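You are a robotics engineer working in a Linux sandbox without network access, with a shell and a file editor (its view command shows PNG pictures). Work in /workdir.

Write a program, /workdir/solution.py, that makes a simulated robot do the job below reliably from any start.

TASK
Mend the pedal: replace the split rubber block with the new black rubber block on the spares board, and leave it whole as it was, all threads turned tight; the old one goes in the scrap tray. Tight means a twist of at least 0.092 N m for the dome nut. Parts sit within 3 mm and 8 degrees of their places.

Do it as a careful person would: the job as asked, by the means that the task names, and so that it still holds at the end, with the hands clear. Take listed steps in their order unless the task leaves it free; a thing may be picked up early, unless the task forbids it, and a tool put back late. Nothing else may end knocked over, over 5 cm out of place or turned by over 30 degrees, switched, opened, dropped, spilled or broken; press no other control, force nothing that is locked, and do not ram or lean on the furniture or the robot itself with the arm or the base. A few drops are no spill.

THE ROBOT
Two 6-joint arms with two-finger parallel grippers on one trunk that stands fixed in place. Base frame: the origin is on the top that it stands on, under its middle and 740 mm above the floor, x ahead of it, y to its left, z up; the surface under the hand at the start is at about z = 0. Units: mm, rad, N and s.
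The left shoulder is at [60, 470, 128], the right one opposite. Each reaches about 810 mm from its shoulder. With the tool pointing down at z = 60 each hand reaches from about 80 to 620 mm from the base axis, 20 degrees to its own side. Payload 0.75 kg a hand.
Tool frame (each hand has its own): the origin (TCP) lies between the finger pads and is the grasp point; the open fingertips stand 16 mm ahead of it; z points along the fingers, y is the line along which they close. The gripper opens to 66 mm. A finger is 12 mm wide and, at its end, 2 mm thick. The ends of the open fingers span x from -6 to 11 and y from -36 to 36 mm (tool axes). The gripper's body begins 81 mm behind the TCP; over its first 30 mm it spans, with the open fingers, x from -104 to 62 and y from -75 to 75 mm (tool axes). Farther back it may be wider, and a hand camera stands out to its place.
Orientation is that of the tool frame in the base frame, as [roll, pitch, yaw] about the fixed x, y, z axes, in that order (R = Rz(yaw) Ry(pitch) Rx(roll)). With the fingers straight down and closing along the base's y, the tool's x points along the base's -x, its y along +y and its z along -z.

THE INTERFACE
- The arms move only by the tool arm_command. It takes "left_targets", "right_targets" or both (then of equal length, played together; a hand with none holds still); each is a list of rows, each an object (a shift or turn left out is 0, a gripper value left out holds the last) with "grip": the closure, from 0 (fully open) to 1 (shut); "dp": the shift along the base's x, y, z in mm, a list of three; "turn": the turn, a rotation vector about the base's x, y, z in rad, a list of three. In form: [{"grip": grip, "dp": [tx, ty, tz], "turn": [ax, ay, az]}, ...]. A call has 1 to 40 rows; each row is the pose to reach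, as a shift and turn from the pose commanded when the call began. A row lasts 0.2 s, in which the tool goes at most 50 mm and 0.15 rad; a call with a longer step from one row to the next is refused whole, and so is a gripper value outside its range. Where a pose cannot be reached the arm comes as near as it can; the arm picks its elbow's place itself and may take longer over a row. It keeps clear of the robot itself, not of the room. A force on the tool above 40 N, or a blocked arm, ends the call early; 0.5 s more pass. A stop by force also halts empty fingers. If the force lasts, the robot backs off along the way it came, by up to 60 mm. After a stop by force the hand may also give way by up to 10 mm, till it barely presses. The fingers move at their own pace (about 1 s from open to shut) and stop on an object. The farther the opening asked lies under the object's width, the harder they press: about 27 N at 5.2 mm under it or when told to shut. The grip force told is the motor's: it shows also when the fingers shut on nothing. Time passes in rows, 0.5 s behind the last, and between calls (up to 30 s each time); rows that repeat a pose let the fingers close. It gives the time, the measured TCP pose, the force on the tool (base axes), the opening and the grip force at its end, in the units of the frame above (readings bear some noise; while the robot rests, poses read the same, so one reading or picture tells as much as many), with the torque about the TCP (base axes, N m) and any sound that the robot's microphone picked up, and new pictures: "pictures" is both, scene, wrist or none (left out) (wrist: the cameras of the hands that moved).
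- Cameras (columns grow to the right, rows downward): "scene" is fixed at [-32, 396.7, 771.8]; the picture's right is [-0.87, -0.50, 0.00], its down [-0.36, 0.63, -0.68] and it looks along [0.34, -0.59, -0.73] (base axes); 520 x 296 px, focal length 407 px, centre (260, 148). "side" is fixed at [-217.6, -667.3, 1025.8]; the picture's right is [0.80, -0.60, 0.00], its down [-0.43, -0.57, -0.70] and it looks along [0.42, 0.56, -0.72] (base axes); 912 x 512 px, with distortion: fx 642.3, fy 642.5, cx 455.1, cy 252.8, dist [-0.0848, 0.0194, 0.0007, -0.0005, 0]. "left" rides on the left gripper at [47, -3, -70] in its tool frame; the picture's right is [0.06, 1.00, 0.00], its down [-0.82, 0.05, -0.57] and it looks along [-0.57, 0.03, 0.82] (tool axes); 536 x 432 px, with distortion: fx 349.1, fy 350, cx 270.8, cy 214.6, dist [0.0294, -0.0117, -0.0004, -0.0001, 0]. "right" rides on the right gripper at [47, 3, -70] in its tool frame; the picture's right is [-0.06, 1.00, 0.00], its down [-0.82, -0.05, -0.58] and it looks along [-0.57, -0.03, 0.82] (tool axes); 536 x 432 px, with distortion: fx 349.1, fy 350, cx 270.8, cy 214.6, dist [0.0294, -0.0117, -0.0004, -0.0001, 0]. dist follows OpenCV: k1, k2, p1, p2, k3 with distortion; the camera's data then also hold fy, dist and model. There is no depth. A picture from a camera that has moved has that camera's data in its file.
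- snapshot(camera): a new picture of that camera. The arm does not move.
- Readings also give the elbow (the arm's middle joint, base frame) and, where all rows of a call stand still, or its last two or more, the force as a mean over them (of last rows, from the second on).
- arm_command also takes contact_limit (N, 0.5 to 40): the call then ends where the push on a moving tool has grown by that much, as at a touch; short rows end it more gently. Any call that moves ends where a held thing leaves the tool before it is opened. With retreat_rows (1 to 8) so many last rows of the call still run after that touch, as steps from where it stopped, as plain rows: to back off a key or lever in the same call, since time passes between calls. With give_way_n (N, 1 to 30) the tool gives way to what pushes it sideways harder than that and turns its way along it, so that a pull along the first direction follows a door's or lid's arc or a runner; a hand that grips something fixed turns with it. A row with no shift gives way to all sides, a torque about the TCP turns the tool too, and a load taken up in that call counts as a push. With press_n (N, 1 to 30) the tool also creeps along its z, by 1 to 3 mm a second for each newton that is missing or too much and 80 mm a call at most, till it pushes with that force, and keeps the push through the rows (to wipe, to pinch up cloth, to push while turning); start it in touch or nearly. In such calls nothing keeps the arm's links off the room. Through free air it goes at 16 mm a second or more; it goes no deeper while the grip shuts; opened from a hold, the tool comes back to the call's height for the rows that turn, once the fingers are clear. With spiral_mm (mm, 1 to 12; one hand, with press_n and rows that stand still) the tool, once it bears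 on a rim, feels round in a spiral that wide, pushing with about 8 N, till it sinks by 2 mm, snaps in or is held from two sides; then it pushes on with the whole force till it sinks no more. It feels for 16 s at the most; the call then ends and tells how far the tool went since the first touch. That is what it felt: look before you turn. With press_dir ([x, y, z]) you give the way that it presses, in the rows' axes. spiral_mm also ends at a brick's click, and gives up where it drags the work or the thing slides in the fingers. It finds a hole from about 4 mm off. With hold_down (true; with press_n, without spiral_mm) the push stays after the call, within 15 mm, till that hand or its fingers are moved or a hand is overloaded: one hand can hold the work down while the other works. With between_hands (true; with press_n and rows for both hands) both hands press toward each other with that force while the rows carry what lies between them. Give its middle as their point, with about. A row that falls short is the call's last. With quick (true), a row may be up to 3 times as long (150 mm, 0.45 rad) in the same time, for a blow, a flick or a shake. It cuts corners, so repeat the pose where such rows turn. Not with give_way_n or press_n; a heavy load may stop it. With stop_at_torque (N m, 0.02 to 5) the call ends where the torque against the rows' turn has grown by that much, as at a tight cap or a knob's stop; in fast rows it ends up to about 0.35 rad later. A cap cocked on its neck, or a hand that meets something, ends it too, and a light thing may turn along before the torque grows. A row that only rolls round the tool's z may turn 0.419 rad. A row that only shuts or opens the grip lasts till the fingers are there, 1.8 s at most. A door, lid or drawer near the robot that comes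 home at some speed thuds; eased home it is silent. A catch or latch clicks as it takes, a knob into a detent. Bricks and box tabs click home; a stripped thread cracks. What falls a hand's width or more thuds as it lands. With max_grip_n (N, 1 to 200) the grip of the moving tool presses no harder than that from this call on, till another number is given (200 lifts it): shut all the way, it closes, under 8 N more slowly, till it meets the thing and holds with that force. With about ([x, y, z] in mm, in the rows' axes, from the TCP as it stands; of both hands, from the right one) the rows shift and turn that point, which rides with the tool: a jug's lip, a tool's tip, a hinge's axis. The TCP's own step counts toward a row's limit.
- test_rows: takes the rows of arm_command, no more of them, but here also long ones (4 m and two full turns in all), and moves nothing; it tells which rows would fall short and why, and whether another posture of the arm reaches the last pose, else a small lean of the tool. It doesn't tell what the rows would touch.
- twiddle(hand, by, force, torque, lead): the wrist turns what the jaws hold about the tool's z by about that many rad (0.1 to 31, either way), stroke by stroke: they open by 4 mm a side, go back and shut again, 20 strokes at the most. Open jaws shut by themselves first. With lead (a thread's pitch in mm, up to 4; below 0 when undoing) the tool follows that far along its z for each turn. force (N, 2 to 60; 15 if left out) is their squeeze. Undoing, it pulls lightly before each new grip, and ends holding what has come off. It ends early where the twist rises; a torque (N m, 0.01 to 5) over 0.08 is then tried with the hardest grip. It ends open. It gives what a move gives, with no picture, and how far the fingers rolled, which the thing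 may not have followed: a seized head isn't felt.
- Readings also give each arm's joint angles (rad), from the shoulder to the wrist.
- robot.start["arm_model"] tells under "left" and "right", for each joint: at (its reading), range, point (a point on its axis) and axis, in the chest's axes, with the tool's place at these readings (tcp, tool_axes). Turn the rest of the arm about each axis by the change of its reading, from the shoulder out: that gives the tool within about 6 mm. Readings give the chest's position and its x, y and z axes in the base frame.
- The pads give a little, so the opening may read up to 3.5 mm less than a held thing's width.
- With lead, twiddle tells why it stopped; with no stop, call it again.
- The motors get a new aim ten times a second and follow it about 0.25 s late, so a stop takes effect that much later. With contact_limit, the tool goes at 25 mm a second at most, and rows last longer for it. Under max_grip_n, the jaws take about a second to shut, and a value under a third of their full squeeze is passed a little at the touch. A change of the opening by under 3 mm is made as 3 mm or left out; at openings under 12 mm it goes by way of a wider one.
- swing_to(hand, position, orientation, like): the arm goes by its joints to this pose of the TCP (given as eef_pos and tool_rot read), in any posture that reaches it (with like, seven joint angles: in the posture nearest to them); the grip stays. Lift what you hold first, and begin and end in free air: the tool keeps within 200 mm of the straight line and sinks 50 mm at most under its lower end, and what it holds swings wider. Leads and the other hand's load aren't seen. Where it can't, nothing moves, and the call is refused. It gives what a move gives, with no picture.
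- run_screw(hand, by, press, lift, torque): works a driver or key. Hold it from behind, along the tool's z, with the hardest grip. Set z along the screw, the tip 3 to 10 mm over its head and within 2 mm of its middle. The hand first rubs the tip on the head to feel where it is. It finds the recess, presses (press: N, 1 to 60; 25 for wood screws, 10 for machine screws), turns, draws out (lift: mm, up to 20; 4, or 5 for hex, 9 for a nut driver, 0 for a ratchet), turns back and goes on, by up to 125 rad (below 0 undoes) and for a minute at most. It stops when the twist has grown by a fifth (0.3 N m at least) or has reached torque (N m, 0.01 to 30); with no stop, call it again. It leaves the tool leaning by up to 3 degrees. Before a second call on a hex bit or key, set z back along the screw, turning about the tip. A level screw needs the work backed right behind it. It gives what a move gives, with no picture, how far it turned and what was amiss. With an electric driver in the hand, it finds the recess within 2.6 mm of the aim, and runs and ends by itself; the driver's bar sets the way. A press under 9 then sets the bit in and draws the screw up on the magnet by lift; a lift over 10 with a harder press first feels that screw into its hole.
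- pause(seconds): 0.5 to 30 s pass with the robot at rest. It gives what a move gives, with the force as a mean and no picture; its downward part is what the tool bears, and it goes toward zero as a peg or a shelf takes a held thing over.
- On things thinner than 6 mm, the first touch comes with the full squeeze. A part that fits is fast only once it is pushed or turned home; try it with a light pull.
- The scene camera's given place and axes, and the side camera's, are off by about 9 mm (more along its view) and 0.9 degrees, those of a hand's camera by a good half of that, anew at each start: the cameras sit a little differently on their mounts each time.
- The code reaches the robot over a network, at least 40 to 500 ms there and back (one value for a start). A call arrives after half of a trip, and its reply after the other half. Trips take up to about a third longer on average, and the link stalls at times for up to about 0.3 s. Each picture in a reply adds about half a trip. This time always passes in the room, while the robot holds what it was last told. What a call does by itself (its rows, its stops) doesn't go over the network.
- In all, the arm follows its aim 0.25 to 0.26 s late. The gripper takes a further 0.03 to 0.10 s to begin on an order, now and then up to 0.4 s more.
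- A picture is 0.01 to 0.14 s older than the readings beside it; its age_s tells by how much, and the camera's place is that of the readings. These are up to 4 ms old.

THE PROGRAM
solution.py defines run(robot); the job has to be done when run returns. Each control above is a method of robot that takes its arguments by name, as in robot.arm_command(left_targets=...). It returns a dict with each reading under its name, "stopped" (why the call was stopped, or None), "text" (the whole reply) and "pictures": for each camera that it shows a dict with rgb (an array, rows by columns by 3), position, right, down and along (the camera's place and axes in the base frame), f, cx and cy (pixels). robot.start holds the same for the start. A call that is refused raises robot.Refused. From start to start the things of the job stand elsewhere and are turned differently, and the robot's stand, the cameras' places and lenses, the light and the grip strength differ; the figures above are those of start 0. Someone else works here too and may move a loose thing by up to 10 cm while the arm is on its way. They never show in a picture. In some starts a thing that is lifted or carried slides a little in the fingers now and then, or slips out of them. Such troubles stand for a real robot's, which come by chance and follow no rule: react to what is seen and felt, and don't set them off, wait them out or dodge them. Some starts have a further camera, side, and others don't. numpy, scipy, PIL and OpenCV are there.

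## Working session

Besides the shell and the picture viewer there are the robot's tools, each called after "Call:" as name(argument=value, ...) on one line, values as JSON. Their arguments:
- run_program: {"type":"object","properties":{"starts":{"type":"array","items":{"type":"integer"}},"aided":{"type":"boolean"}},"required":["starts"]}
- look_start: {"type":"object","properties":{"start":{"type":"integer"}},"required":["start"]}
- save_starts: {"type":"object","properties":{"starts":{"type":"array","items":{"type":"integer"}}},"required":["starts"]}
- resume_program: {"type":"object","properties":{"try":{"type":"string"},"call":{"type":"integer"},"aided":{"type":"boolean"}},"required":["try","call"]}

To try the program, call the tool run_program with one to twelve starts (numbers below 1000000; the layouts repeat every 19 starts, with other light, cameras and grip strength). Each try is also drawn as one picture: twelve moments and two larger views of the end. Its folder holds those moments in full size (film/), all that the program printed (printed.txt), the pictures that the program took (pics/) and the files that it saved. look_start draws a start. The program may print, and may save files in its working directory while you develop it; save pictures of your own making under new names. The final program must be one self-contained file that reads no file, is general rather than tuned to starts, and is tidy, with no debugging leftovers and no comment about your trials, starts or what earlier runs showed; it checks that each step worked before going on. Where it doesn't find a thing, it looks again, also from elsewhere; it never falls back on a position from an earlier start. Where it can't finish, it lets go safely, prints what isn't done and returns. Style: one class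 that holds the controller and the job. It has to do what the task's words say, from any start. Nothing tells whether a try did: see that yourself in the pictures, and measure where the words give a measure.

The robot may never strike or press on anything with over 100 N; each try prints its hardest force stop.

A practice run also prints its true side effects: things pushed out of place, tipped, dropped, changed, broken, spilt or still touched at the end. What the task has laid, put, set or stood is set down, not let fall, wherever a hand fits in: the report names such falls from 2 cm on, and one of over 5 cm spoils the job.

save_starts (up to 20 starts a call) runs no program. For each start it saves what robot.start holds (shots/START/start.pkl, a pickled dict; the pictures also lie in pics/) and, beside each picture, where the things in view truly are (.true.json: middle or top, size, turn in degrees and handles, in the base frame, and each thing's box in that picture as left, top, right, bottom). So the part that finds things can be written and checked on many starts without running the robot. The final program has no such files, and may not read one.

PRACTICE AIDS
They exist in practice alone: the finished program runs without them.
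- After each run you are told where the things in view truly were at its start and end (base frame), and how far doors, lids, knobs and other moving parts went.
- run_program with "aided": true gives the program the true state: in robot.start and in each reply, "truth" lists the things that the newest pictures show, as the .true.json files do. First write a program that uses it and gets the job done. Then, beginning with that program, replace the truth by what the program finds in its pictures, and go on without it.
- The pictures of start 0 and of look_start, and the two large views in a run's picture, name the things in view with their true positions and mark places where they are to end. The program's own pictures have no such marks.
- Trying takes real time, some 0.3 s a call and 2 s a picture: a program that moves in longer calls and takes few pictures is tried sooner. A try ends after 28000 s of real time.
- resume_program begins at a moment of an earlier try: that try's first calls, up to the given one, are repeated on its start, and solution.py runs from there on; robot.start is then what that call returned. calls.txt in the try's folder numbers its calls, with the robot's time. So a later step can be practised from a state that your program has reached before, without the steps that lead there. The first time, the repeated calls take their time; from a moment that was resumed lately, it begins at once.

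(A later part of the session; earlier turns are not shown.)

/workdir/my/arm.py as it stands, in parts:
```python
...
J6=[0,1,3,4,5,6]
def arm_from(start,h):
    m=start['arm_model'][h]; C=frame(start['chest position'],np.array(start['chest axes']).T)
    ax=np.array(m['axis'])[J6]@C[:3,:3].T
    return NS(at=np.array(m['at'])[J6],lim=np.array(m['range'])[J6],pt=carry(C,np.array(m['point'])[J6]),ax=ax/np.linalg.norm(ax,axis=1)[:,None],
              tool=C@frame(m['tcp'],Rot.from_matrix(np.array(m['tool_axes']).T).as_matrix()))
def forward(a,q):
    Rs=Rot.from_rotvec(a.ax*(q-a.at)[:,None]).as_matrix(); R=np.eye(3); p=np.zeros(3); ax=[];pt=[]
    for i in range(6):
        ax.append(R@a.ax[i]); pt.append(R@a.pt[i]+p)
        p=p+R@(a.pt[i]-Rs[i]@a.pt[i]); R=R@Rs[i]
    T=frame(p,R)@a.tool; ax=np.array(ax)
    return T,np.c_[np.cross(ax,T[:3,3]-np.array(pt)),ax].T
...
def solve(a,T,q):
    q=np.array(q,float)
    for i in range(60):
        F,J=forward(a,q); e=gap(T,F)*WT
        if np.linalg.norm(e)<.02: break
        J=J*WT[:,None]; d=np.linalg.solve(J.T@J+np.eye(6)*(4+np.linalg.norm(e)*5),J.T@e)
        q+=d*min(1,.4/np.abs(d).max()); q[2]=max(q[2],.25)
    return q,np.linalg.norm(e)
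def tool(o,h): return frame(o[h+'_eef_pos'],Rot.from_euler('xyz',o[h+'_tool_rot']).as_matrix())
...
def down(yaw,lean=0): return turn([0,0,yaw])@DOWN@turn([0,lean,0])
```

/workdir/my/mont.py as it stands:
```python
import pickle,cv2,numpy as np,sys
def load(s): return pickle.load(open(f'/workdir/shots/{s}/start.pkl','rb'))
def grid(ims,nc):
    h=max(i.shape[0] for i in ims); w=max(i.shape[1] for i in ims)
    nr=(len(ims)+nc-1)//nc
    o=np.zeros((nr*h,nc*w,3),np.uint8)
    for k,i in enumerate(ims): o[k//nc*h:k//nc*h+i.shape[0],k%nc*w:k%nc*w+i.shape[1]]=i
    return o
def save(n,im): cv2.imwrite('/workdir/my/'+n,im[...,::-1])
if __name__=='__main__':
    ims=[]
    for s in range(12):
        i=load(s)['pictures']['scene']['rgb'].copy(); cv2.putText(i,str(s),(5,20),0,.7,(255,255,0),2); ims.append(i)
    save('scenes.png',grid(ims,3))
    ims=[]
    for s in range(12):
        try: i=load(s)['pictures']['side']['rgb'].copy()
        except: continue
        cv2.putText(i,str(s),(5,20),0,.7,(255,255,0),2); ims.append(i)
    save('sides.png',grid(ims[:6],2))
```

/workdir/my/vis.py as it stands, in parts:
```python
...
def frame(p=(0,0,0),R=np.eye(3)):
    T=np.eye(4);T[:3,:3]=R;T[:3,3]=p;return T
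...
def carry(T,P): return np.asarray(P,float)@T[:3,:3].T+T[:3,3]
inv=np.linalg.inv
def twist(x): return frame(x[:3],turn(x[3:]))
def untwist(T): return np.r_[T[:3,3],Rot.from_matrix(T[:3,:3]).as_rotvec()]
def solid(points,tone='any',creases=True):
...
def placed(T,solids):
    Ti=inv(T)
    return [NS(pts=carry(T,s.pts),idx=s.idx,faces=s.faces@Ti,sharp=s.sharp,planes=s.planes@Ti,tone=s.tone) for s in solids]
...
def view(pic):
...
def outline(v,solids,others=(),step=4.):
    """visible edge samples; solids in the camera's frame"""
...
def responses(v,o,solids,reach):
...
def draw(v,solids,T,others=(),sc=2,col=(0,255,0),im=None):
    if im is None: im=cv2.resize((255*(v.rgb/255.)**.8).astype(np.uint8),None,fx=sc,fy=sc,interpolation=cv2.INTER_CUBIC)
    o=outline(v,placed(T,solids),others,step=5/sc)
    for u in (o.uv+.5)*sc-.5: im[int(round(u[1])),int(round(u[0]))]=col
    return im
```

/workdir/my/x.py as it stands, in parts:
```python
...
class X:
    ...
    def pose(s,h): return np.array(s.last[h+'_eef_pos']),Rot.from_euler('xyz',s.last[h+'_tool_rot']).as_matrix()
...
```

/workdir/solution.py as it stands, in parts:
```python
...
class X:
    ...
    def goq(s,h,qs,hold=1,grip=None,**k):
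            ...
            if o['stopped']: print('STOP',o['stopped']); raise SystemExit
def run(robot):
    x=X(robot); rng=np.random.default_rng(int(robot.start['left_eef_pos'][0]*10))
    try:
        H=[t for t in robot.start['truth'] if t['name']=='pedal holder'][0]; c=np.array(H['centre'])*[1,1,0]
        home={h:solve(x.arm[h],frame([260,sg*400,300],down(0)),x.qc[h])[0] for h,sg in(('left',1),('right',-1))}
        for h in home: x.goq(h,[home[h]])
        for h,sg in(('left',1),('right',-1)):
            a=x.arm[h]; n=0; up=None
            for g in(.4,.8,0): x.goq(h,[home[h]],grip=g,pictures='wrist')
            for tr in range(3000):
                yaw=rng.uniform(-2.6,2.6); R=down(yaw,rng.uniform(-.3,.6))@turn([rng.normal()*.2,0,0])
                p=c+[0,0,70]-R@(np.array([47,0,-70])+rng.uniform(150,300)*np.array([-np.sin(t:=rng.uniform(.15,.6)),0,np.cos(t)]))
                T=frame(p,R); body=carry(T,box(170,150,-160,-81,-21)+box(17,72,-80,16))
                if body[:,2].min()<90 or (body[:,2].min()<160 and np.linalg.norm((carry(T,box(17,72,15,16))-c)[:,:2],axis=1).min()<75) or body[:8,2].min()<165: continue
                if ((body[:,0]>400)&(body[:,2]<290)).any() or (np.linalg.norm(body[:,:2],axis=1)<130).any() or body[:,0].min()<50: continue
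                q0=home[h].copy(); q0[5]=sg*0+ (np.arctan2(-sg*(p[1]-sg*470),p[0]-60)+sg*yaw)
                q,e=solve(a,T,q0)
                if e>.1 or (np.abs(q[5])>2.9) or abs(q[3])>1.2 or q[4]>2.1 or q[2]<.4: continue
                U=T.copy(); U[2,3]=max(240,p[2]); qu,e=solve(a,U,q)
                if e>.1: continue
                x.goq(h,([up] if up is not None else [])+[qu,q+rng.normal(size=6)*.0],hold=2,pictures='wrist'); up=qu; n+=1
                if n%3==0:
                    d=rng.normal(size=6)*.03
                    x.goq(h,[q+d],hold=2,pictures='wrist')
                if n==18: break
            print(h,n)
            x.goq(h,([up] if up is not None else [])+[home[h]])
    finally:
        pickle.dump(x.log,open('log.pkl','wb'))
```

```bash
cd /workdir/my; cat > a7.py <<'E'
from arm import *
from mont import *
from scipy.optimize import least_squares
np.set_printoptions(linewidth=200,suppress=True,precision=2)
mt=pickle.load(open('mount.pkl','rb'))
data=[]
for (r,h),(x,M) in mt.items():
    L=pickle.load(open(r+'/log.pkl','rb'))
    O=[l[2] for l in L[1:] if l[1]==h and l[2].get('pictures')][:3]
    data.append(NS(T0=inv(M@twist(x[6:12])),V=[view(o['pictures'][h]) for o in O],w=[o[h+'_width'] for o in O],name=r[-7:]+h))
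# tip: xa xb z y_in y_out ; root at z=-14
G=dict(xa=5.,xb=-5.,zt=16.,yi=0.,yo=2.,ra=11.,rb=-6.,ri=.5,ro=16.,zb=16.,rc=11.)
def fing(G,w):
    g=NS(**G); zr=-14
    return [solid([(x,s*(w/2+y),z) for x,y,z in[(g.xa,g.yi,g.zt),(g.xa,g.yo,g.zt),(g.xb,g.yi,g.zb),(g.xb,g.yo,g.zb),(g.ra,g.ri,zr),(g.ra,g.ro,zr),(g.rb,g.ri,zr),(g.rb,g.ro,zr)]],'dark',False) for s in(-1,1)]
free=['xa','xb','zt','yi','yo','ra','rb','ri','ro']
for d in data: d.T=d.T0
for rd in range(12):
    G['zb']=G['zt']
    H=np.eye(len(free))*.3; g=np.zeros(len(free)); fits=[]; back=[]
    for d in data:
        info=np.diag(1/np.array([.5,.5,.5,.003,.003,.006])**2); A=info.copy(); B=0; ga=-info@untwist(inv(d.T0)@d.T)
        for v,w in zip(d.V,d.w):
            S=fing(G,w); parts=placed(d.T,S); o=outline(v,parts); reach=[12,12,8,8,5,5,3,3,3,3,3,3][rd]
            s,r=responses(v,o,parts,reach); k=r*np.exp(-.5*(s/(reach*.5))**2); res=(k*s).sum(1)/(k.sum(1)+1e-9)
            M=carry(inv(d.T),o.P); wt=o.w*k.sum(1)/(k.sum(1)+.3)*(M[:,2]>-13.5)*.1; fits.append(np.sqrt(wt@res**2/wt.sum()))
            idx=np.array([S[p].idx[e] for p,e in zip(o.part,o.edge)])+8*o.part[:,None]
            def pts(G):
                G=dict(G,zb=G['zt']); A=np.vstack([s.pts for s in fing(G,w)]); return A[idx[:,0]]*(1-o.t[:,None])+A[idx[:,1]]*o.t[:,None]
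            P=o.P; Gr=np.c_[o.N,-(o.N*P[:,:2]).sum(1)/P[:,2]]*(v.f/P[:,2:])@d.T[:3,:3]
            J=np.c_[Gr,np.cross(M,Gr)]; K=np.array([((pts({**G,k:G[k]+.01})-M)*Gr).sum(1)/.01 for k in free]).T
            A+=J.T@(J*wt[:,None]); B=B+J.T@(K*wt[:,None]); ga+=J.T@(wt*res); H+=K.T@(K*wt[:,None]); g+=K.T@(wt*res)
        H-=B.T@np.linalg.solve(A,B); g-=B.T@np.linalg.solve(A,ga); back.append((A,B,ga))
    dx=np.linalg.solve(H,g)
    for k,e in zip(free,dx): G[k]+=e
    for d,(A,B,ga) in zip(data,back): d.T=d.T@twist(np.linalg.solve(A,ga-B@dx))
    if rd%3==2: print(round(np.mean(fits),2),{k:round(float(G[k]),2) for k in free})
for d in data: print(d.name,untwist(inv(d.T0)@d.T)*[1,1,1,1e3,1e3,1e3],d.w)
G['zb']=G['zt']
d=data[4]
save('z1.png',grid([draw(v,fing(G,w),d.T,sc=2)[240:640,200:900] for v,w in zip(d.V[:2],d.w)],2))
E
time python3 a7.py
```

```text
2.08 {'xa': 7.87, 'xb': -1.7, 'zt': 16.79, 'yi': 0.1, 'yo': 2.15, 'ra': 1.89, 'rb': -13.43, 'ri': 3.47, 'ro': 37.43}
1.38 {'xa': 8.35, 'xb': -1.45, 'zt': 16.08, 'yi': -0.07, 'yo': 2.24, 'ra': 7.61, 'rb': -12.55, 'ri': 3.04, 'ro': 27.73}
0.63 {'xa': 8.39, 'xb': -1.5, 'zt': 16.14, 'yi': -0.06, 'yo': 1.55, 'ra': 14.25, 'rb': -12.41, 'ri': 2.99, 'ro': 15.29}
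0.29 {'xa': 8.47, 'xb': -1.51, 'zt': 16.17, 'yi': -0.05, 'yo': 1.52, 'ra': 14.49, 'rb': -12.38, 'ri': 2.98, 'ro': 14.94}
_start1left [ 0.23 -0.03  0.06  0.53 -0.15 -3.02] [40.0, 13.0, 66.0]
_start1right [-0.68 -0.09 -0.62 -0.2   0.62 -0.13] [40.0, 13.0, 65.4]
start13left [ 0.03  0.1  -0.04  0.31 -0.08 -3.42] [40.0, 13.0, 65.9]
start13right [ 0.52  0.21  0.16 -0.15 -0.45  0.42] [40.0, 13.0, 65.9]
start14left [ 0.1  -0.03 -0.02 -0.35 -0.17  4.26] [40.1, 12.9, 66.0]
start14right [-0.13 -0.01 -0.13 -0.46 -0.02  0.68] [40.1, 12.9, 65.6]
start23left [-0.05  0.08  0.5   0.26 -0.2   0.3 ] [40.1, 13.0, 66.0]
start23right [-0.38 -0.06  0.29 -0.12  0.27 -2.79] [40.1, 13.0, 65.8]
_start3left [ 0.02  0.04 -0.62 -1.05  0.33  8.83] [40.0, 12.9, 65.5]
_start3right [ 0.16  0.18 -0.16 -1.86 -0.1  12.13] [40.0, 12.9, 65.5]
_start6left [ 0.23 -0.12  0.04 -0.18 -0.08  3.56] [40.0, 13.0, 66.0]
_start6right [-0.06 -0.07  0.54 -0.12  0.06 -1.  ] [40.0, 13.0, 66.0]
real	0m3.478s
user	0m3.450s
sys	0m0.264s
```

View /workdir/my/z1.png

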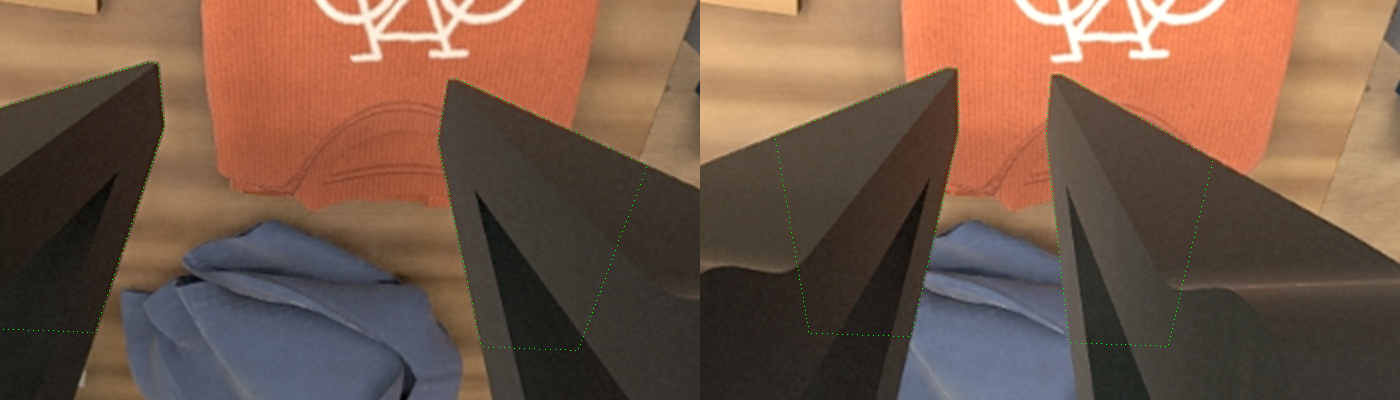

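```bash
cd /workdir/my; cat > a8.py <<'E'
from arm import *
import pickle,glob
np.set_printoptions(linewidth=200,suppress=True,precision=1)
allK=[]
for r in sorted(glob.glob('/workdir/runs/004*')):
    L=pickle.load(open(r+'/log.pkl','rb')); st=L[0][2]
    for h in('left','right'):
        a=arm_from(st,h); lag=[];tau=[];mv=[];qp=None;prev=None
        for l in L[1:]:
            if l[1]!=h: continue
            q=np.array(l[2][h+'_joint angles'])[J6]; J=forward(a,q)[1]
            lag.append((l[3]-q)*1e3); tau.append(J.T@np.r_[np.array(l[2][h+'_wrist_force'])/1e3,l[2][h+'_wrist_torque']])
        lag=np.array(lag);tau=np.array(tau)
        K=[np.polyfit(lag[:,j]/1e3,tau[:,j],1) for j in range(6)]
        sd=[np.std(lag[:,j]-np.polyval(np.polyfit(tau[:,j],lag[:,j],1),tau[:,j])) for j in range(6)]
        print(r[-7:],h[0],'lo',np.percentile(lag,12,axis=0),'hi',np.percentile(lag,88,axis=0),'K',np.array(K)[:,0],'sd',np.array(sd))
print(np.c_[lag,tau*10][4:24])
E
time python3 a8.py
```

```text
_start1 l lo [ -9.  -40.6   0.2 -18.5 -40.8 -17.5] hi [10.7  0.6 26.3 22.  -3.1 10.6] K [-2.8 -2.9 -0.3  1.7 -8.9  0.3] sd [ 8.6 16.2 12.9 17.4 15.3 12.4]
_start1 r lo [ -8.8 -32.9  -2.5 -19.  -32.3 -23.4] hi [20.6 11.4 24.7 26.3 -1.4 15.7] K [ -0.8  -1.8 -29.1  -0.9  18.4  -0.4] sd [11.2 18.1 13.  19.4 13.5 14.8]
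start13 l lo [-10.2 -35.5  -4.9 -17.5 -32.7 -23. ] hi [10.4 -1.6 23.3 30.9  1.7 10.1] K [ 10.3   5.6 -14.9   0.7   0.6   0.1] sd [ 8.1 15.2 14.4 18.6 15.4 13.5]
start13 r lo [ -7.1 -25.6 -14.  -25.9 -32.1 -16.7] hi [16.5 10.7 29.  24.2  2.5 15.6] K [-2.1  9.  -3.7  0.6  0.2 -0.1] sd [ 9.3 17.1 29.6 20.2 20.5 14.9]
start14 l lo [ -8.7 -51.8   4.9 -20.9 -47.1 -17.6] hi [ 11.9  -0.2  37.4  26.  -11.3  11.7] K [  6.5  -0.2 -11.1  -1.2   3.   -0.1] sd [ 9.  19.4 15.  20.3 15.  10.9]
start14 r lo [-12.5 -49.   -4.1 -23.  -37.3 -26.8] hi [18.9  3.7 32.3 32.2  1.3 16.3] K [ -5.    7.4 -18.6   1.4  14.    0.5] sd [11.6 20.7 16.1 22.2 16.5 15.7]
start23 l lo [ -9.5 -33.8  -4.6 -18.8 -31.1 -22.1] hi [ 8.4  8.3 21.2 23.4 -3.6  7.7] K [  5.3  -0.9 -20.5  -0.9  10.3  -0.2] sd [ 7.6 18.2 11.4 18.  12.5 12. ]
start23 r lo [ -9.2 -37.8 -12.6 -16.7 -30.2 -23. ] hi [22.8  4.1 25.9 29.6  4.7 17.5] K [  0.6   1.8   6.6   0.1 -10.6   0.2] sd [14.2 16.7 17.1 20.2 14.6 16.4]
_start3 l lo [-10.3 -30.3  -7.7 -15.8 -41.5 -57.1] hi [14.4 11.7 29.5 20.1 -2.9 13.4] K [ 4.7  7.2 -0.2  0.7 -3.9  0.1] sd [ 9.1 18.3 30.7 14.7 22.1 27.2]
_start3 r lo [ -7.9 -64.3  -4.4 -20.4 -61.   -7.7] hi [13.3  4.  79.9 17.9 -3.9 18. ] K [-9.6  4.1  0.4 -0.1  3.  -0.4] sd [ 7.9 30.9 49.5 14.3 31.  10.3]
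_start6 l lo [-11.3 -30.9 -20.6 -17.7 -28.6 -28. ] hi [18.2 14.9 24.6 31.   9.3 14.5] K [ 11.    1.6 -21.   -0.5   9.1   0.2] sd [ 9.6 18.7 16.6 19.  16.7 14.8]
_start6 r lo [ -9.  -29.1  -9.7 -18.6 -30.4 -22.8] hi [14.2  4.8 14.3 26.2 -1.1 12.4] K [  4.4   2.7  -1.6  -1.2 -16.8   0.2] sd [ 9.8 15.9 13.5 19.8 12.8 14.5]
[[ -5.8   5.5   4.3  18.7  -3.4 -13.6  -3.4  -5.4  -6.5  -0.3  -2.6   0.2]
 [-10.6 -24.2  14.   28.3 -19.2 -21.6   2.6   1.2 -10.7   2.4  -7.3  -0. ]
 [  4.9  18.   -9.3  -5.7  -2.9   0.4   0.9  -7.   -6.8   1.8  -1.1   0. ]
 [  1.6  -2.7  -5.5  -4.   -0.5   5.   -3.6   0.3 -10.3   0.   -7.9   0.4]
 [  7.5 -45.7  37.2 -19.2 -47.3  -0.9   2.   -4.8 -15.4   1.3 -11.6  -0.3]
 [ -5.1 -30.1   4.3  23.5 -13.9 -10.7  -4.   -2.8 -15.   -1.  -10.3  -0.2]
 [ -6.3 -34.5  21.8  22.7 -35.7  -6.4  -1.6  -5.9 -16.7  -0.2  -9.9  -0.3]
 [ -2.3  -4.9 -14.2   4.4   6.4  -9.5   1.   -1.5 -12.2   2.1  -7.9   0.4]
 [ -0.7  13.3 -21.5   2.8   8.5  -2.5   2.1   4.    8.9  -0.5   4.4  -0. ]
 [  6.3  -5.1   4.4 -16.2 -21.4  -5.4  -2.   -4.6  -7.3   0.6  -2.7   0.1]
 [  7.5 -18.7  -1.7 -18.2  -2.4   6.2  -0.9  -4.4 -15.1   0.7  -8.4   0.2]
 [ -9.6  -5.9   9.9  37.8 -19.  -37.9   0.3  -5.2 -12.5   2.6  -5.2   0.2]
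 [ -5.9  18.6 -10.4  35.9 -15.7 -32.   -0.8   4.5  16.5  -3.6   9.3  -0.4]
 [ 11.6 -13.3   6.9 -16.4 -22.7   5.8  -4.2   1.2  -6.3  -1.5  -4.2   0.1]
 [ -8.6   2.9   7.1  26.2 -28.8 -17.7  -0.4   2.3   7.5  -1.    4.9  -0. ]
 [ -8.6   2.9   7.1  26.2 -28.8 -17.7  -0.1   0.9   6.1  -0.5   4.7  -0.1]
 [ -4.9  -6.5  12.7  17.2 -29.2  -2.8   0.9  10.   17.3   0.5  10.3   0.2]
 [-11.3  -6.4  12.3  18.5 -32.2  -5.9   2.6   2.8  14.7   0.7  12.4   0. ]
 [-11.2 -15.6  -2.3  23.4  -0.7 -24.4  -3.2  -2.  -14.1  -0.   -8.8   0.2]
 [  9.  -32.3  -2.7 -22.6 -11.8   1.1   3.1  -3.3 -18.3   1.6 -15.   -0.2]]
real	0m1.782s
user	0m0.635s
sys	0m0.343s
```

```bash
cd /workdir; python3 - <<'E'
s=open('solution.py').read()
open('my/x2.py','w').write(s[:s.index('def run(')])
open('solution.py','w').write('''import sys; sys.path.insert(0,'/workdir/my')
from x2 import *
def run(robot):
    x=X(robot)
    try:
        x.goq('right',[solve(x.arm['right'],frame([260,-400,300],down(0)),x.qc['right'])[0]])
        h='left'; q0=solve(x.arm[h],frame([280,60,200],down(0)),x.qc[h])[0]
        x.goq(h,[q0]); x.goq(h,[q0],hold=10)
        for j in range(6):
            for k in list(range(1,9))+list(range(7,-9,-1))+list(range(-7,1)):
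                q=q0.copy(); q[j]+=k*.006; x.goq(h,[q],hold=0)
        rng=np.random.default_rng(0)
        for t in range(12):
            q=q0+rng.normal(size=6)*.05
            x.goq(h,[q],hold=0); x.goq(h,[q],hold=5)
            x.goq(h,[q+np.array([.012,.025,.025,.025,.025,.015])*(-.8)**i for i in range(10)]+[q],hold=0)
    finally:
        pickle.dump(x.log,open('log.pkl','wb'))
''')
E
```

```text
(no output)
```

Call:
run_program(starts=[14])

```text
start 14: the program ran to its end; ended at 231 s after 231 calls; force stops 0; side effects: none; picture: runs/005_start14/film.png
truly, at the start (base frame, mm): pedal holder middle [277.0, 14.0, 67.0], turned -101.0 degrees; black rubber block middle [283.0, 48.0, 88.0], turned -101.0 degrees; black rubber block middle [300.0, 136.0, 45.0], turned -29.0 degrees; pedal end plate middle [277.0, 14.0, 126.0], turned -101.0 degrees; dome nut middle [283.0, 48.0, 132.0], turned -101.0 degrees; dome nut middle [270.0, -19.0, 132.0], turned -101.0 degrees; split rubber block middle [270.0, -19.0, 88.0], turned -101.0 degrees; scrap tray top [261.0, -185.0, 4.0], turned -94.0 degrees; scrap tray middle [261.0, -185.0, 15.0], turned -94.0 degrees; spares board middle [282.0, 213.0, 16.0], turned -97.0 degrees; pedal leaflet middle [549.0, 46.0, 133.0], turned -101.0 degrees
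truly, at the end (base frame, mm): pedal holder middle [277.0, 14.0, 67.0], turned -101.0 degrees; black rubber block middle [283.0, 48.0, 88.0], turned -101.0 degrees; black rubber block middle [300.0, 136.0, 45.0], turned -29.0 degrees; pedal end plate middle [277.0, 14.0, 126.0], turned -101.0 degrees; dome nut middle [283.0, 48.0, 132.0], turned -101.0 degrees; dome nut middle [270.0, -19.0, 132.0], turned -101.0 degrees; split rubber block middle [270.0, -19.0, 88.0], turned -101.0 degrees; scrap tray top [261.0, -185.0, 4.0], turned -94.0 degrees; spares board middle [282.0, 213.0, 16.0], turned -97.0 degrees; scrap tray middle [261.0, -185.0, 15.0], turned -94.0 degrees; pedal leaflet middle [549.0, 46.0, 133.0], turned -101.0 degrees; folded blue shorts middle [361.0, -460.0, 24.0], turned -89.0 degrees; folded blue shorts middle [367.0, -454.0, 8.0], turned -91.0 degrees; folded orange t-shirt middle [360.0, 457.0, 31.0], turned -89.0 degrees; folded orange t-shirt middle [368.0, 462.0, 10.0], turned -91.0 degrees
```

```bash
cd /workdir/my; cat > a9.py <<'E'
from arm import *
import pickle,glob
np.set_printoptions(linewidth=220,suppress=True,precision=1)
L=pickle.load(open(glob.glob('/workdir/runs/005*')[0]+'/log.pkl','rb')); h='left'; a=arm_from(L[0][2],h)
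L=L[2:]
Q=np.array([solve(a,tool(l[2],h),l[3])[0] for l in L]); C=np.array([l[3] for l in L]); lag=(C-Q)*1e3
tau=np.array([forward(a,q)[1].T@np.r_[np.array(l[2][h+'_wrist_force'])/1e3,l[2][h+'_wrist_torque']] for q,l in zip(Q,L)])
print(lag[:2])
for j in range(6):
    s=slice(2+32*j,2+32*j+32); print('j',j,'q',((Q[s,j]-C[0,j])*1e3).round().astype(int)); print('  lag',lag[s,j].round().astype(int)); print('  tau',(tau[s,j]*10).round().astype(int),'others moved',np.ptp(Q[s],axis=0)*1e3)
for t in range(12): print(*[lag[194+3*t+k].round().astype(int) for k in range(3)],np.sign(C[194+3*t]-C[193+3*t]).astype(int))
E
python3 a9.py
```

```text
[[  4.3  18.8 -12.8   0.2   8.4   2.8]
 [  4.1  17.5 -14.7   1.1   9.9   2.6]]
j 0 q [  4   8  13  18  28  32  38  44  44  39  35  28  21  17   8   6  -2  -7 -13 -21 -26 -33 -40 -47 -47 -38 -32 -27 -20 -16 -10  -1]
  lag [ 2  4  5  6  2  4  4  4 -2 -3 -5 -4 -3 -5 -2 -6 -4 -5 -5 -3 -4 -3 -2 -1  5  2  2  3  2  4  4  1]
  tau [ 2  3 -4 -3 -1  1 -2 -1  0 -4  0  1  1 -5  2 -1  3 -2 -4  1  2 -2  3  1  0 -1 -2 -3  2 -2  3  1] others moved [91.4  5.1  5.9  5.8  6.9  7.4]
j 1 q [-14 -10   1   3   7  17  17  24  26  25  25  25  24  24  23  19  10   9   1  -8 -10 -19 -21 -28 -30 -30 -30 -30 -30 -29 -25 -14]
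  lag [ 20  22  17  21  23  19  25  24  16  11   5  -1  -6 -12 -17 -19 -16 -21 -19 -16 -20 -17 -21 -20 -12  -6   0   6  12  17  19  14]
  tau [ 1  3  5  2  0  3 -3  0  0  1 -2  2 -6 -2  8  7  0 13  2 -2  7  0  6  5  3  2 -3  4 -2 -4 -1  9] others moved [ 2.5 56.1  7.7  4.5 10.6  3.6]
j 2 q [ 12  25  28  34  46  47  57  58  59  57  53  47  46  30  25  18  17  14  11  -3  -4  -4 -16 -27 -26 -20 -19 -14   0   1   7  12]
  lag [ -6 -13 -10 -10 -16 -11 -15 -10 -17 -21 -23 -23 -28 -18 -19 -18 -23 -26 -29 -21 -26 -32 -26 -21 -16 -16 -11 -10 -18 -13 -13 -12]
  tau [  1 -11 -10  -9 -11  -9 -12  -9   3   8  12   4  11  17  17  18  16   4  12  14  -3  14  13  12  -1 -13  -8  -9  -8  -5  -7  -8] others moved [ 2.   3.9 86.   4.9 10.6  2.9]
j 3 q [  1  11  11  21  21  31  38  38  39  39  31  29  21  13  13   4  -5 -12 -14 -22 -30 -30 -39 -47 -47 -39 -34 -28 -18 -18 -11  -4]
  lag [ 5  1  7  3  9  5  4 10  3 -3 -1 -5 -3 -1 -7 -4 -1  0 -4 -2  0 -6 -3 -1  5  3  4  4  0  6  5  4]
  tau [ 0  1 -1  1  0 -2  0  0  0  2 -2  0  1  0  2 -1 -1  0 -1  2  0 -1  0  0 -1 -1 -1  1 -1  0  1  0] others moved [ 3.9  3.   6.8 85.6  7.3  7.4]
j 4 q [ -4  -4   4  11  15  21  27  42  42  28  28  23  18   5   3 -10 -12 -12 -22 -24 -40 -40 -43 -48 -55 -43 -43 -36 -33 -19 -18 -10]
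  lag [10 16 14 13 15 15 15  6  0  8  2  1  0  7  3 10  6  0  4  0 10  4  1  0 13  7 13 12 15  7 12 10]
  tau [ 2 -5 -4 -3 -3 -1 -4  4  5 -2  2  1  6 -4  5 -8  1  9  1  8 -1  3  9  2 -7  6 -1  2 -6  3  1  2] others moved [ 1.6  2.6  6.1  5.3 97.2  1.8]
j 5 q [  5   5  12  20  27  33  37  41  41  42  35  32  21  21  10   2   2  -6 -15 -24 -23 -29 -35 -45 -45 -38 -32 -28 -23 -19 -15 -10]
  lag [ 1  7  6  4  3  3  5  7  1 -6 -5 -8 -3 -9 -4 -2 -8 -6 -3  0 -7 -7 -7 -3  3  2  2  4  5  7  9 10]
  tau [0 0 0 0 0 0 0 0 0 0 0 0 0 1 0 0 0 0 0 0 0 0 0 1 0 0 0 0 0 0 0 0] others moved [ 2.5  2.4  7.8  6.7  9.3 86.8]
[  5   1 -14   4  11   9] [  4   1 -17   4  12   8] [ -1   2 -22   1  13  -2] [ 1 -1  1  1 -1  1]
[  1  21 -30  -5  11  -3] [ -1  20 -27  -2   9  -3] [ -3   7 -25  -1  12  -2] [ 1  1 -1 -1 -1 -1]
[ -7 -16 -27   3   8  -4] [ -4 -14 -24   1   6  -2] [  0  -2 -13   0   7   2] [-1 -1 -1  1  1 -1]
[  9  25 -18   3  13  11] [  9  22 -17   1  11  10] [  0   8 -18   0  10   2] [ 1  1  1  1 -1  1]
[  3 -19 -25  -7  15  -3] [  1 -18 -19  -2  12   0] [ -1 -10 -16   2   3  -2] [ 1 -1 -1 -1  1 -1]
[ -4 -15  -4   3   4   1] [ -2 -13  -6   1   5   0] [-1  0 -8  4  4  2] [-1 -1  1  1  1  1]
[  3   4 -21   8  13  -1] [  2   5 -24   7  15  -2] [ -2   7 -22   0  10  -3] [ 1  1  1  1 -1  1]
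[  6  28 -36  -1  19   5] [  5  26 -33   1  16   4] [ -3   9 -19   2   8  -3] [ 1  1 -1 -1  1  1]
[  7  20 -17  -5   4  -2] [  6  16 -16  -4   5  -3] [ -3   0 -13   3  11   0] [ 1  1  1 -1 -1 -1]
[ -4 -22  -9   6  -3  -4] [ -2 -21  -7   4  -3  -3] [  1 -10 -15   1   8  -2] [-1 -1  1  1 -1 -1]
[  6 -18  -6  -5  14   3] [  7 -17  -8  -7  12   5] [  2  -6 -20   0   8   7] [ 1 -1  1 -1  1  1]
[  7  27 -42  -5  15   6] [  6  26 -40  -3  18   5] [  0   5 -14   0   9   3] [ 1  1 -1 -1 -1  1]
```

```bash
cd /workdir/my; cat >> a9.py <<'E'
print('RAW')
R=np.array([np.array(l[2][h+'_joint angles'])[J6] for l in L])
print('ik-raw sd',np.std(Q-R,axis=0)*1e3)
for j in (1,2,4):
    s=slice(2+32*j,2+32*j+32)
    for k in (1,2,4): print(j,k,((R[s,k]-C[0,k])*1e3).round().astype(int))
P=np.array([l[2][h+'_eef_pos'] for l in L]); print(P[162:194].T-P[162][:,None])
E
python3 a9.py | sed -n '/RAW/,$p'
```

```text
RAW
ik-raw sd [0.7 0.8 1.2 0.8 1.1 0.9]
1 1 [-14 -10   0   3   7  16  17  23  24  24  24  24  24  24  23  19   9   9   2  -9  -9 -19 -21 -30 -30 -30 -31 -31 -31 -31 -26 -14]
1 2 [19 19 19 17 17 17 17 17 19 17 17 17 19 19 19 17 17 14 14 14 14 14 14 14 14 14 14 16 16 16 16 14]
1 4 [-11 -11  -6  -6 -11  -7  -9 -11  -9  -9  -9  -6  -9  -9  -7  -6  -6  -2  -4  -9  -6  -6  -4  -4 -11 -11  -9  -9  -9  -9  -9  -4]
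2 1 [-12 -12 -12 -12 -12 -12 -12 -12 -12 -12 -12 -12 -12 -12 -12 -12 -12 -10 -10 -10 -10 -10 -10 -10 -10 -10 -10 -10 -10 -10 -10 -10]
2 2 [ 12  26  30  35  45  45  56  59  59  59  54  49  47  31  26  21  17  14  10  -2  -5  -7 -14 -24 -26 -21 -18 -14  -2   0   5  12]
2 4 [ -4 -11 -13 -13 -13 -13 -13 -11 -11  -7  -6 -13 -13  -4  -6  -6  -6 -13 -11  -4 -11  -9  -7  -6  -6  -9 -11 -11 -13 -13 -13 -13]
4 1 [ -9  -9  -9  -9 -10  -9 -10 -10 -10  -9  -9  -9  -9  -9  -9  -9  -9  -9  -9  -9  -9  -9  -9  -9  -9  -9  -9  -9  -9  -9  -9  -9]
4 2 [17 17 17 17 17 19 19 19 19 19 19 19 19 17 17 19 19 19 19 16 16 16 16 16 16 17 17 17 17 17 17 17]
4 4 [ -4  -4   5  14  15  21  28  42  42  28  28  21  19   3   3 -11 -13 -13 -23 -23 -40 -40 -44 -49 -54 -44 -44 -35 -35 -20 -18  -9]
[[ 0.   0.1  0.5  0.1  0.4  0.1  0.5  0.5  0.5  0.4  0.1  0.3  0.4  0.3 -0.3  0.1  0.1 -0.1 -0.1 -0.1 -0.3 -0.5 -0.1 -0.2 -0.2 -0.7 -0.4 -0.2 -0.3 -0.3 -0.4 -0.3]
 [ 0.   0.  -0.4  0.1 -0.1  0.5  0.3  0.3  0.3  0.3  0.8  0.8  0.4  0.4 -0.3  0.   0.   0.4  0.9 -0.1 -0.4  0.  -0.2  0.   0.1  0.5  0.4 -0.7 -0.6 -0.4  0.1  0.3]
 [ 0.   0.1  0.  -1.  -0.9 -0.9 -0.8 -0.9 -0.9 -1.  -0.9 -0.8 -0.7 -0.8 -1.  -1.1 -1.  -0.7 -0.8 -0.7 -0.8 -0.8 -1.6 -1.8 -1.7 -0.6 -0.4 -0.4 -0.4 -0.4 -0.5 -0.5]]
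```

```bash
cd /workdir/my; python3 - <<'E'
import pickle,numpy as np
for s in range(19):
    d=pickle.load(open(f'/workdir/shots/{s}/start.pkl','rb')); p=d['pictures']['left']
    print(s,d['chest position'],np.abs(np.array(d['chest axes'])-np.eye(3)).max(),d['arm_model']['left']['point'][1],d['arm_model']['right']['point'][1],p['rgb'].shape,p['f'],d['pictures']['right']['f'],d['left_width'])
E
cat > core.py <<'E'
import itertools
from types import SimpleNamespace as Record

import cv2
import numpy as np
from numpy.linalg import inv, norm
from scipy.ndimage import gaussian_filter1d
from scipy.optimize import least_squares
from scipy.spatial import ConvexHull
from scipy.spatial.transform import Rotation

# ---------------------------------------------------------------- poses (4 x 4; mm, rad)

X, Y, Z = np.eye(3)
PI = np.pi


def turn(vector):
    return cv2.Rodrigues(np.asarray(vector, float))[0]


def rotvec(R):
    return Rotation.from_matrix(R).as_rotvec()


def frame(p=(0, 0, 0), R=np.eye(3)):
    T = np.eye(4)
    T[:3, :3], T[:3, 3] = R, p
    return T


def flat(x=0, y=0, z=0, yaw=0):
    return frame((x, y, z), turn(Z * yaw))


def spun(axis, angle):
    return frame(R=turn(axis * angle))


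def carry(T, points):
    return np.asarray(points, float) @ T[:3, :3].T + T[:3, 3]


def twist(x):
    return frame(x[:3], turn(x[3:]))


def untwist(T):
    return np.r_[T[:3, 3], rotvec(T[:3, :3])]


def gap(A, B):
    """Shift and turn, in base axes, that take pose B to pose A."""
    return np.r_[A[:3, 3] - B[:3, 3], rotvec(A[:3, :3] @ B[:3, :3].T)]


def yaw_of(T):
    return np.arctan2(T[1, 0], T[0, 0])


def wrap(angle, period=2 * PI):
    return (angle + period / 2) % period - period / 2


def pointing_down(p, yaw=0., lean=0.):
    """A tool pose with the fingers down, turned by yaw and leant about the closing line."""
    return frame(p, turn(Z * yaw) @ np.diag([-1., 1, -1]) @ turn(Y * lean))


# ---------------------------------------------------------------- the arm

MIRROR = {'left': np.array([-1, 1, 1, -1, 1, -1.]), 'right': np.ones(6)}
UPPER_ARM, FOREARM, HAND = np.array([59.7, 0, 300]), 300., 199.7
LOWEST = np.array([-2.9, -1.7, .36, -2.9, .25, -2.95])
HIGHEST = np.array([2.9, 1.17, 3., 2.9, 2.12, 2.95])
DEAD_BAND = np.array([.004, .017, .008, .004, .004, .004])


def forward(shoulder, q):
    T = frame(shoulder)
    shifts = (0 * Z, 0 * Z, UPPER_ARM, FOREARM * Z, 0 * Z, 0 * Z)
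    for axis, shift, angle in zip((Z, Y, Y, Z, Y, Z), shifts, q):
        T = T @ frame(shift, turn(axis * angle))
    return T @ frame(HAND * Z)


def backward(shoulder, T, roll=0.):
    """Joint angles for a tool pose (elbow up, last joint nearest to roll), or None."""
    wrist = T[:3, 3] - HAND * T[:3, 2] - shoulder
    upper, span = norm(UPPER_ARM), norm(wrist)
    bend = (span ** 2 - upper ** 2 - FOREARM ** 2) / (2 * upper * FOREARM)
    if abs(bend) >= 1:
        return None
    bend, crank = np.arccos(bend), np.arctan2(UPPER_ARM[0], UPPER_ARM[2])
    waist = np.arctan2(wrist[1], wrist[0])
    lift = (np.arctan2(norm(wrist[:2]), wrist[2]) - crank
            - np.arctan2(FOREARM * np.sin(bend), upper + FOREARM * np.cos(bend)))
    R = (turn(Z * waist) @ turn(Y * (lift + bend + crank))).T @ T[:3, :3]
    return np.array([waist, lift, bend + crank, np.arctan2(R[1, 2], R[0, 2]),
                     np.arccos(np.clip(R[2, 2], -1, 1)),
                     roll + wrap(np.arctan2(R[2, 1], -R[2, 0]) - roll)])


# ---------------------------------------------------------------- shapes: lists of convex solids

def solid(points, tone='any', creases=True):
    """The hull of the points. Its tone says how its outline stands out in a picture."""
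    points = np.asarray(points, float)
    hull = ConvexHull(points)
    planes = hull.equations
    edges = [(np.delete(corners, k), (planes[i], planes[j]))
             for i, (corners, beside) in enumerate(zip(hull.simplices, hull.neighbors))
             for k, j in enumerate(beside) if j > i and planes[i, :3] @ planes[j, :3] < .9999]
    ends, faces = (np.array(column) for column in zip(*edges))
    sharp = ((faces[:, 0, :3] * faces[:, 1, :3]).sum(1) < .9) & creases
    return Record(points=points, ends=ends, faces=faces, sharp=sharp, tone=tone,
                  planes=np.unique(planes.round(5), axis=0))


def placed(T, shape):
    back = inv(T)
    return [Record(points=carry(T, s.points), ends=s.ends, faces=s.faces @ back, sharp=s.sharp,
                   tone=s.tone, planes=s.planes @ back) for s in shape]


def box(length, width, z0, z1, x=0., y=0.):
    return [(x + a * length / 2, y + b * width / 2, z)
            for a in (-1, 1) for b in (-1, 1) for z in (z0, z1)]


def lathe(rings, sides=16):
    angles = (np.arange(sides) + .5) * 2 * PI / sides
    return [(r * np.cos(a), r * np.sin(a), z) for r, z in rings for a in angles]


TIP = 16.2
FINGER = np.array([(8.47, -.05, TIP), (8.47, 1.52, TIP), (-1.51, -.05, TIP), (-1.51, 1.52, TIP),
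                   (14.49, 2.98, -14), (14.49, 14.94, -14), (-12.38, 2.98, -14), (-12.38, 14.94, -14)])
FINGER_END = [[solid(FINGER * (1, side, 1), 'dark', False)] for side in (-1, 1)]
FINGER_WHOLE = [[solid(np.vstack([FINGER[:4], FINGER[:4] + 2.2 * (FINGER[4:] - FINGER[:4])])
                       * (1, side, 1))] for side in (-1, 1)]


def fingers(width, halves=FINGER_WHOLE):
    return placed(flat(y=-width / 2), halves[0]) + placed(flat(y=width / 2), halves[1])


# ---------------------------------------------------------------- fitting shapes to pictures

def make_view(picture):
    """A picture without distortion, with its camera."""
    rgb, f = picture['rgb'], picture['f']
    K = np.array([[f, 0, picture['cx']], [0, f, picture['cy']], [0, 0, 1]])
    if 'dist' in picture:
        lens = K.copy()
        lens[1, 1] = picture['fy']
        maps = cv2.initUndistortRectifyMap(lens, np.asarray(picture['dist'], float), None, K,
                                           rgb.shape[1::-1], cv2.CV_32FC1)
        rgb = cv2.remap(rgb, *maps, cv2.INTER_CUBIC, borderMode=cv2.BORDER_REPLICATE)
    axes = np.array([picture['right'], picture['down'], picture['along']]).T
    return Record(rgb=rgb.astype(np.float32), f=f, centre=K[:2, 2] - .5, size=np.array(rgb.shape[1::-1]),
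                  camera=frame(picture['position'], Rotation.from_matrix(axes).as_matrix()))


def pixels(view, P):
    return P[..., :2] / np.maximum(P[..., 2:], 1e-3) * view.f + view.centre


def hidden(P, shape, margin=0.):
    """Which points (camera frame) lie behind a solid of the shape."""
    behind = np.zeros(len(P), bool)
    for s in shape:
        slope = P @ s.planes[:, :3].T
        slope[np.abs(slope) < 1e-9] = 1e-9
        t = (margin - .03 - s.planes[:, 3]) / slope
        behind |= np.where(slope < 0, t, 0).max(1) < np.minimum(np.where(slope > 0, t, 1).min(1), 1)
    return behind


def outline(view, shape, cover=(), step=4.):
    """Points along the visible edges of a shape (camera frame), with their outward normals."""
    rows = []
    for k, s in enumerate(shape):
        front = s.faces[:, :, 3] > 0
        rim = front[:, 0] != front[:, 1]
        A, B = s.points[s.ends[:, 0]], s.points[s.ends[:, 1]]
        use = (rim | (front.all(1) & s.sharp)) & (A[:, 2] > 8) & (B[:, 2] > 8)
        A, B, rim = A[use], B[use], rim[use]
        along = pixels(view, B) - pixels(view, A)
        length = norm(along, axis=1) + 1e-9
        count = np.clip(np.round(length / step), 1, 200).astype(int)
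        edge = np.repeat(np.arange(len(count)), count)
        t = (np.arange(count.sum()) - np.repeat(np.cumsum(count) - count, count) + .5) / count[edge]
        P = A[edge] + t[:, None] * (B - A)[edge]
        N = (along[:, ::-1] * (1, -1) / length[:, None])[edge]
        N *= np.sign((N * (pixels(view, P) - pixels(view, s.points.mean(0)))).sum(1))[:, None]
        rows.append(np.c_[P, N, (length / count / step)[edge], rim[edge], np.full(len(edge), k)])
    rows = np.vstack(rows)
    uv = pixels(view, rows[:, :3])
    rows = rows[((uv > 3) & (uv < view.size - 4)).all(1)]
    rows = rows[~hidden(rows[:, :3], shape) & ~hidden(rows[:, :3], cover, .8)]
    part = rows[:, 7].astype(int)
    tone = np.where(rows[:, 6] > 0, np.array([s.tone for s in shape])[part], 'any')
    return Record(P=rows[:, :3], uv=pixels(view, rows[:, :3]), N=rows[:, 3:5], weight=rows[:, 5],
                  part=part, tone=tone)


def edges_across(view, line, reach):
    """Offsets and strengths (0 to 1) of the picture's edges across each point of an outline."""
    step = max(.5, reach / 20)
    offsets = np.arange(-reach, reach + step / 2, step)
    profile = 0
    for aside in (-1.5, 0, 1.5):
        at = (line.uv + aside * line.N[:, ::-1] * (1, -1))[:, None] + offsets[:, None] * line.N[:, None]
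        profile = profile + cv2.remap(view.rgb, at.astype(np.float32), None, cv2.INTER_LINEAR,
                                      borderMode=cv2.BORDER_REPLICATE) / 3
    blur = max(.7 / step, .8)
    slope = gaussian_filter1d(profile, blur, axis=1, order=1, mode='nearest') * blur * 2.5
    slope /= gaussian_filter1d(profile, 3 * blur, axis=1, mode='nearest').mean(2, keepdims=True) + 30
    r = norm(slope, axis=2) / 1.7
    for tone, colour in (('blue', (1, 0, -1)), ('dark', (1 / 3, 1 / 3, 1 / 3))):
        r[line.tone == tone] = np.maximum(slope[line.tone == tone] @ colour, 0)
    before, r, after = r[:, :-2], r[:, 1:-1], r[:, 2:]
    fine = np.clip(.5 * (before - after) / np.minimum(before - 2 * r + after, -1e-9), -1, 1)
    return offsets[1:-1] + fine * step, ((r >= before) & (r > after)) * r ** 2 / (r ** 2 + .12 ** 2)


def fit(view, shape, pose, spread, cover=(), reaches=(10, 6, 3, 3), expected=None):
    """Moves a shape from pose till its edges lie on those of the picture.

    spread: how far (3 shifts, 3 turns, in the shape's own axes) it may be from the expected pose.
    """
    to_camera = inv(view.camera)
    T, T0 = to_camera @ pose, to_camera @ (pose if expected is None else expected)
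    cover = placed(to_camera, cover)
    prior = np.diag(1 / np.asarray(spread, float) ** 2)
    for reach in reaches:
        line = outline(view, placed(T, shape), cover)
        if len(line.P) < 6:
            return Record(pose=pose, score=0., length=0., info=np.zeros((6, 6)))
        offsets, strength = edges_across(view, line, reach + 2)
        M = carry(inv(T), line.P)
        for sigma in np.geomspace(reach * .6, max(reach * .2, .6), 6):
            P = carry(T, M)
            off = offsets - ((pixels(view, P) - line.uv) * line.N).sum(1)[:, None]
            pull = strength * np.exp(-.5 * (off / sigma) ** 2)
            total = pull.sum(1)
            weight = line.weight * total / (total + .3) / (2 * sigma) ** 2
            G = np.c_[line.N, -(line.N * P[:, :2]).sum(1) / P[:, 2]] * (view.f / P[:, 2:]) @ T[:3, :3]
            J = np.c_[G, np.cross(M, G)]
            info = J.T @ (J * weight[:, None])
            drive = J.T @ (weight * (pull * off).sum(1) / (total + 1e-9)) - prior @ untwist(inv(T0) @ T)
            T = T @ twist(np.linalg.solve(info + prior, drive))
    hits = (strength * np.exp(-.5 * off ** 2)).max(1)
    return Record(pose=view.camera @ T, score=hits @ line.weight / line.weight.sum(),
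                  length=line.weight.sum(), info=info)
E
cat > dbg.py <<'E'
from core import *
import pickle,glob
def grid(ims,nc):
    h=max(i.shape[0] for i in ims); w=max(i.shape[1] for i in ims); nr=(len(ims)+nc-1)//nc
    o=np.zeros((nr*h,nc*w,3),np.uint8)
    for k,i in enumerate(ims): o[k//nc*h:k//nc*h+i.shape[0],k%nc*w:k%nc*w+i.shape[1]]=i
    return o
def save(im,n='z1.png'): cv2.imwrite('/workdir/my/'+n,np.ascontiguousarray(im[...,::-1]))
def draw(v,shapes,cover=(),sc=2,crop=None,txt=None,gamma=.8):
    im=cv2.resize((255*(np.clip(v.rgb,0,255)/255.)**gamma).astype(np.uint8),None,fx=sc,fy=sc,interpolation=cv2.INTER_CUBIC if sc>1 else cv2.INTER_AREA)
    if len(shapes):
        o=outline(v,placed(inv(v.camera),shapes),placed(inv(v.camera),cover),step=3.5/sc)
        for u in (o.uv+.5)*sc-.5: im[int(round(u[1])),int(round(u[0]))]=(0,255,0)
    if crop: im=im[int(crop[1]*sc):int(crop[3]*sc),int(crop[0]*sc):int(crop[2]*sc)].copy()
    if txt is not None: cv2.putText(im,str(txt),(4,14),0,.45,(255,255,0),1,cv2.LINE_AA)
    return im
np.set_printoptions(linewidth=200,suppress=True,precision=2)
E
python3 - <<'E'
from dbg import *
d=pickle.load(open('/workdir/shots/1/start.pkl','rb'))
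for h in('left','right'):
    m=d['arm_model'][h]; sh=np.array(m['point'][1])+d['chest position']; q=np.delete(m['at'],2)*MIRROR[h]
    T=forward(sh,q); print(gap(T,frame(d[h+'_eef_pos'],Rotation.from_euler('xyz',d[h+'_tool_rot']).as_matrix()))*[1,1,1,1e3,1e3,1e3],(backward(sh,T)-q)*1e3)
E
```

```text
0 [0.1, -0.1, 128.1] 0.0 [60.0, 470.0, 0.0] [60.0, -470.0, 0.0] (432, 536, 3) 349.1 349.1 66.0
1 [-0.0, -0.2, 128.1] 0.0004 [60.0, 470.0, 0.0] [60.0, -470.0, 0.0] (432, 536, 3) 349.1 349.1 66.0
2 [0.1, -0.0, 127.9] 0.0 [60.0, 470.0, 0.0] [60.0, -470.0, 0.0] (432, 536, 3) 349.1 349.1 66.1
3 [-0.2, 0.1, 128.0] 0.0004 [60.0, 470.0, 0.0] [60.0, -470.0, 0.0] (432, 536, 3) 349.1 349.1 65.9
4 [0.1, -0.1, 127.8] 0.0004 [60.0, 470.0, 0.0] [60.0, -470.0, 0.0] (432, 536, 3) 349.1 349.1 66.1
5 [0.1, 0.1, 128.0] 0.0 [60.0, 470.0, 0.0] [60.0, -470.0, 0.0] (432, 536, 3) 349.1 349.1 65.9
6 [0.1, -0.1, 127.9] 0.0 [60.0, 470.0, 0.0] [60.0, -470.0, 0.0] (432, 536, 3) 349.1 349.1 66.0
7 [0.1, 0.0, 127.9] 0.0 [60.0, 470.0, 0.0] [60.0, -470.0, 0.0] (432, 536, 3) 349.1 349.1 66.0
8 [-0.1, 0.1, 128.1] 0.0004 [60.0, 470.0, 0.0] [60.0, -470.0, 0.0] (432, 536, 3) 349.1 349.1 66.1
9 [0.0, -0.0, 128.0] 0.0004 [60.0, 470.0, 0.0] [60.0, -470.0, 0.0] (432, 536, 3) 349.1 349.1 66.1
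10 [-0.1, -0.1, 128.0] 0.0 [60.0, 470.0, 0.0] [60.0, -470.0, 0.0] (432, 536, 3) 349.1 349.1 66.1
11 [0.1, -0.2, 128.0] 0.0 [60.0, 470.0, 0.0] [60.0, -470.0, 0.0] (432, 536, 3) 349.1 349.1 66.1
12 [-0.0, 0.0, 127.7] 0.0004 [60.0, 470.0, 0.0] [60.0, -470.0, 0.0] (432, 536, 3) 349.1 349.1 65.9
13 [-0.1, -0.1, 128.0] 0.0 [60.0, 470.0, 0.0] [60.0, -470.0, 0.0] (432, 536, 3) 349.1 349.1 65.9
14 [-0.1, 0.1, 128.1] 0.0 [60.0, 470.0, 0.0] [60.0, -470.0, 0.0] (432, 536, 3) 349.1 349.1 66.0
15 [-0.1, -0.1, 127.8] 0.0004 [60.0, 470.0, 0.0] [60.0, -470.0, 0.0] (432, 536, 3) 349.1 349.1 65.9
16 [0.1, 0.2, 127.9] 0.0 [60.0, 470.0, 0.0] [60.0, -470.0, 0.0] (432, 536, 3) 349.1 349.1 66.0
17 [0.1, 0.1, 128.1] 0.0004 [60.0, 470.0, 0.0] [60.0, -470.0, 0.0] (432, 536, 3) 349.1 349.1 66.0
18 [0.0, -0.0, 128.1] 0.0004 [60.0, 470.0, 0.0] [60.0, -470.0, 0.0] (432, 536, 3) 349.1 349.1 65.9
[ 0.08 -0.52  0.2   0.15  0.91 -0.66] [ 0. -0.  0. -0. -0. -0.]
[-0.12 -0.03  0.16 -0.17  1.14 -0.4 ] [ 0. -0.  0.  0. -0.  0.]
```

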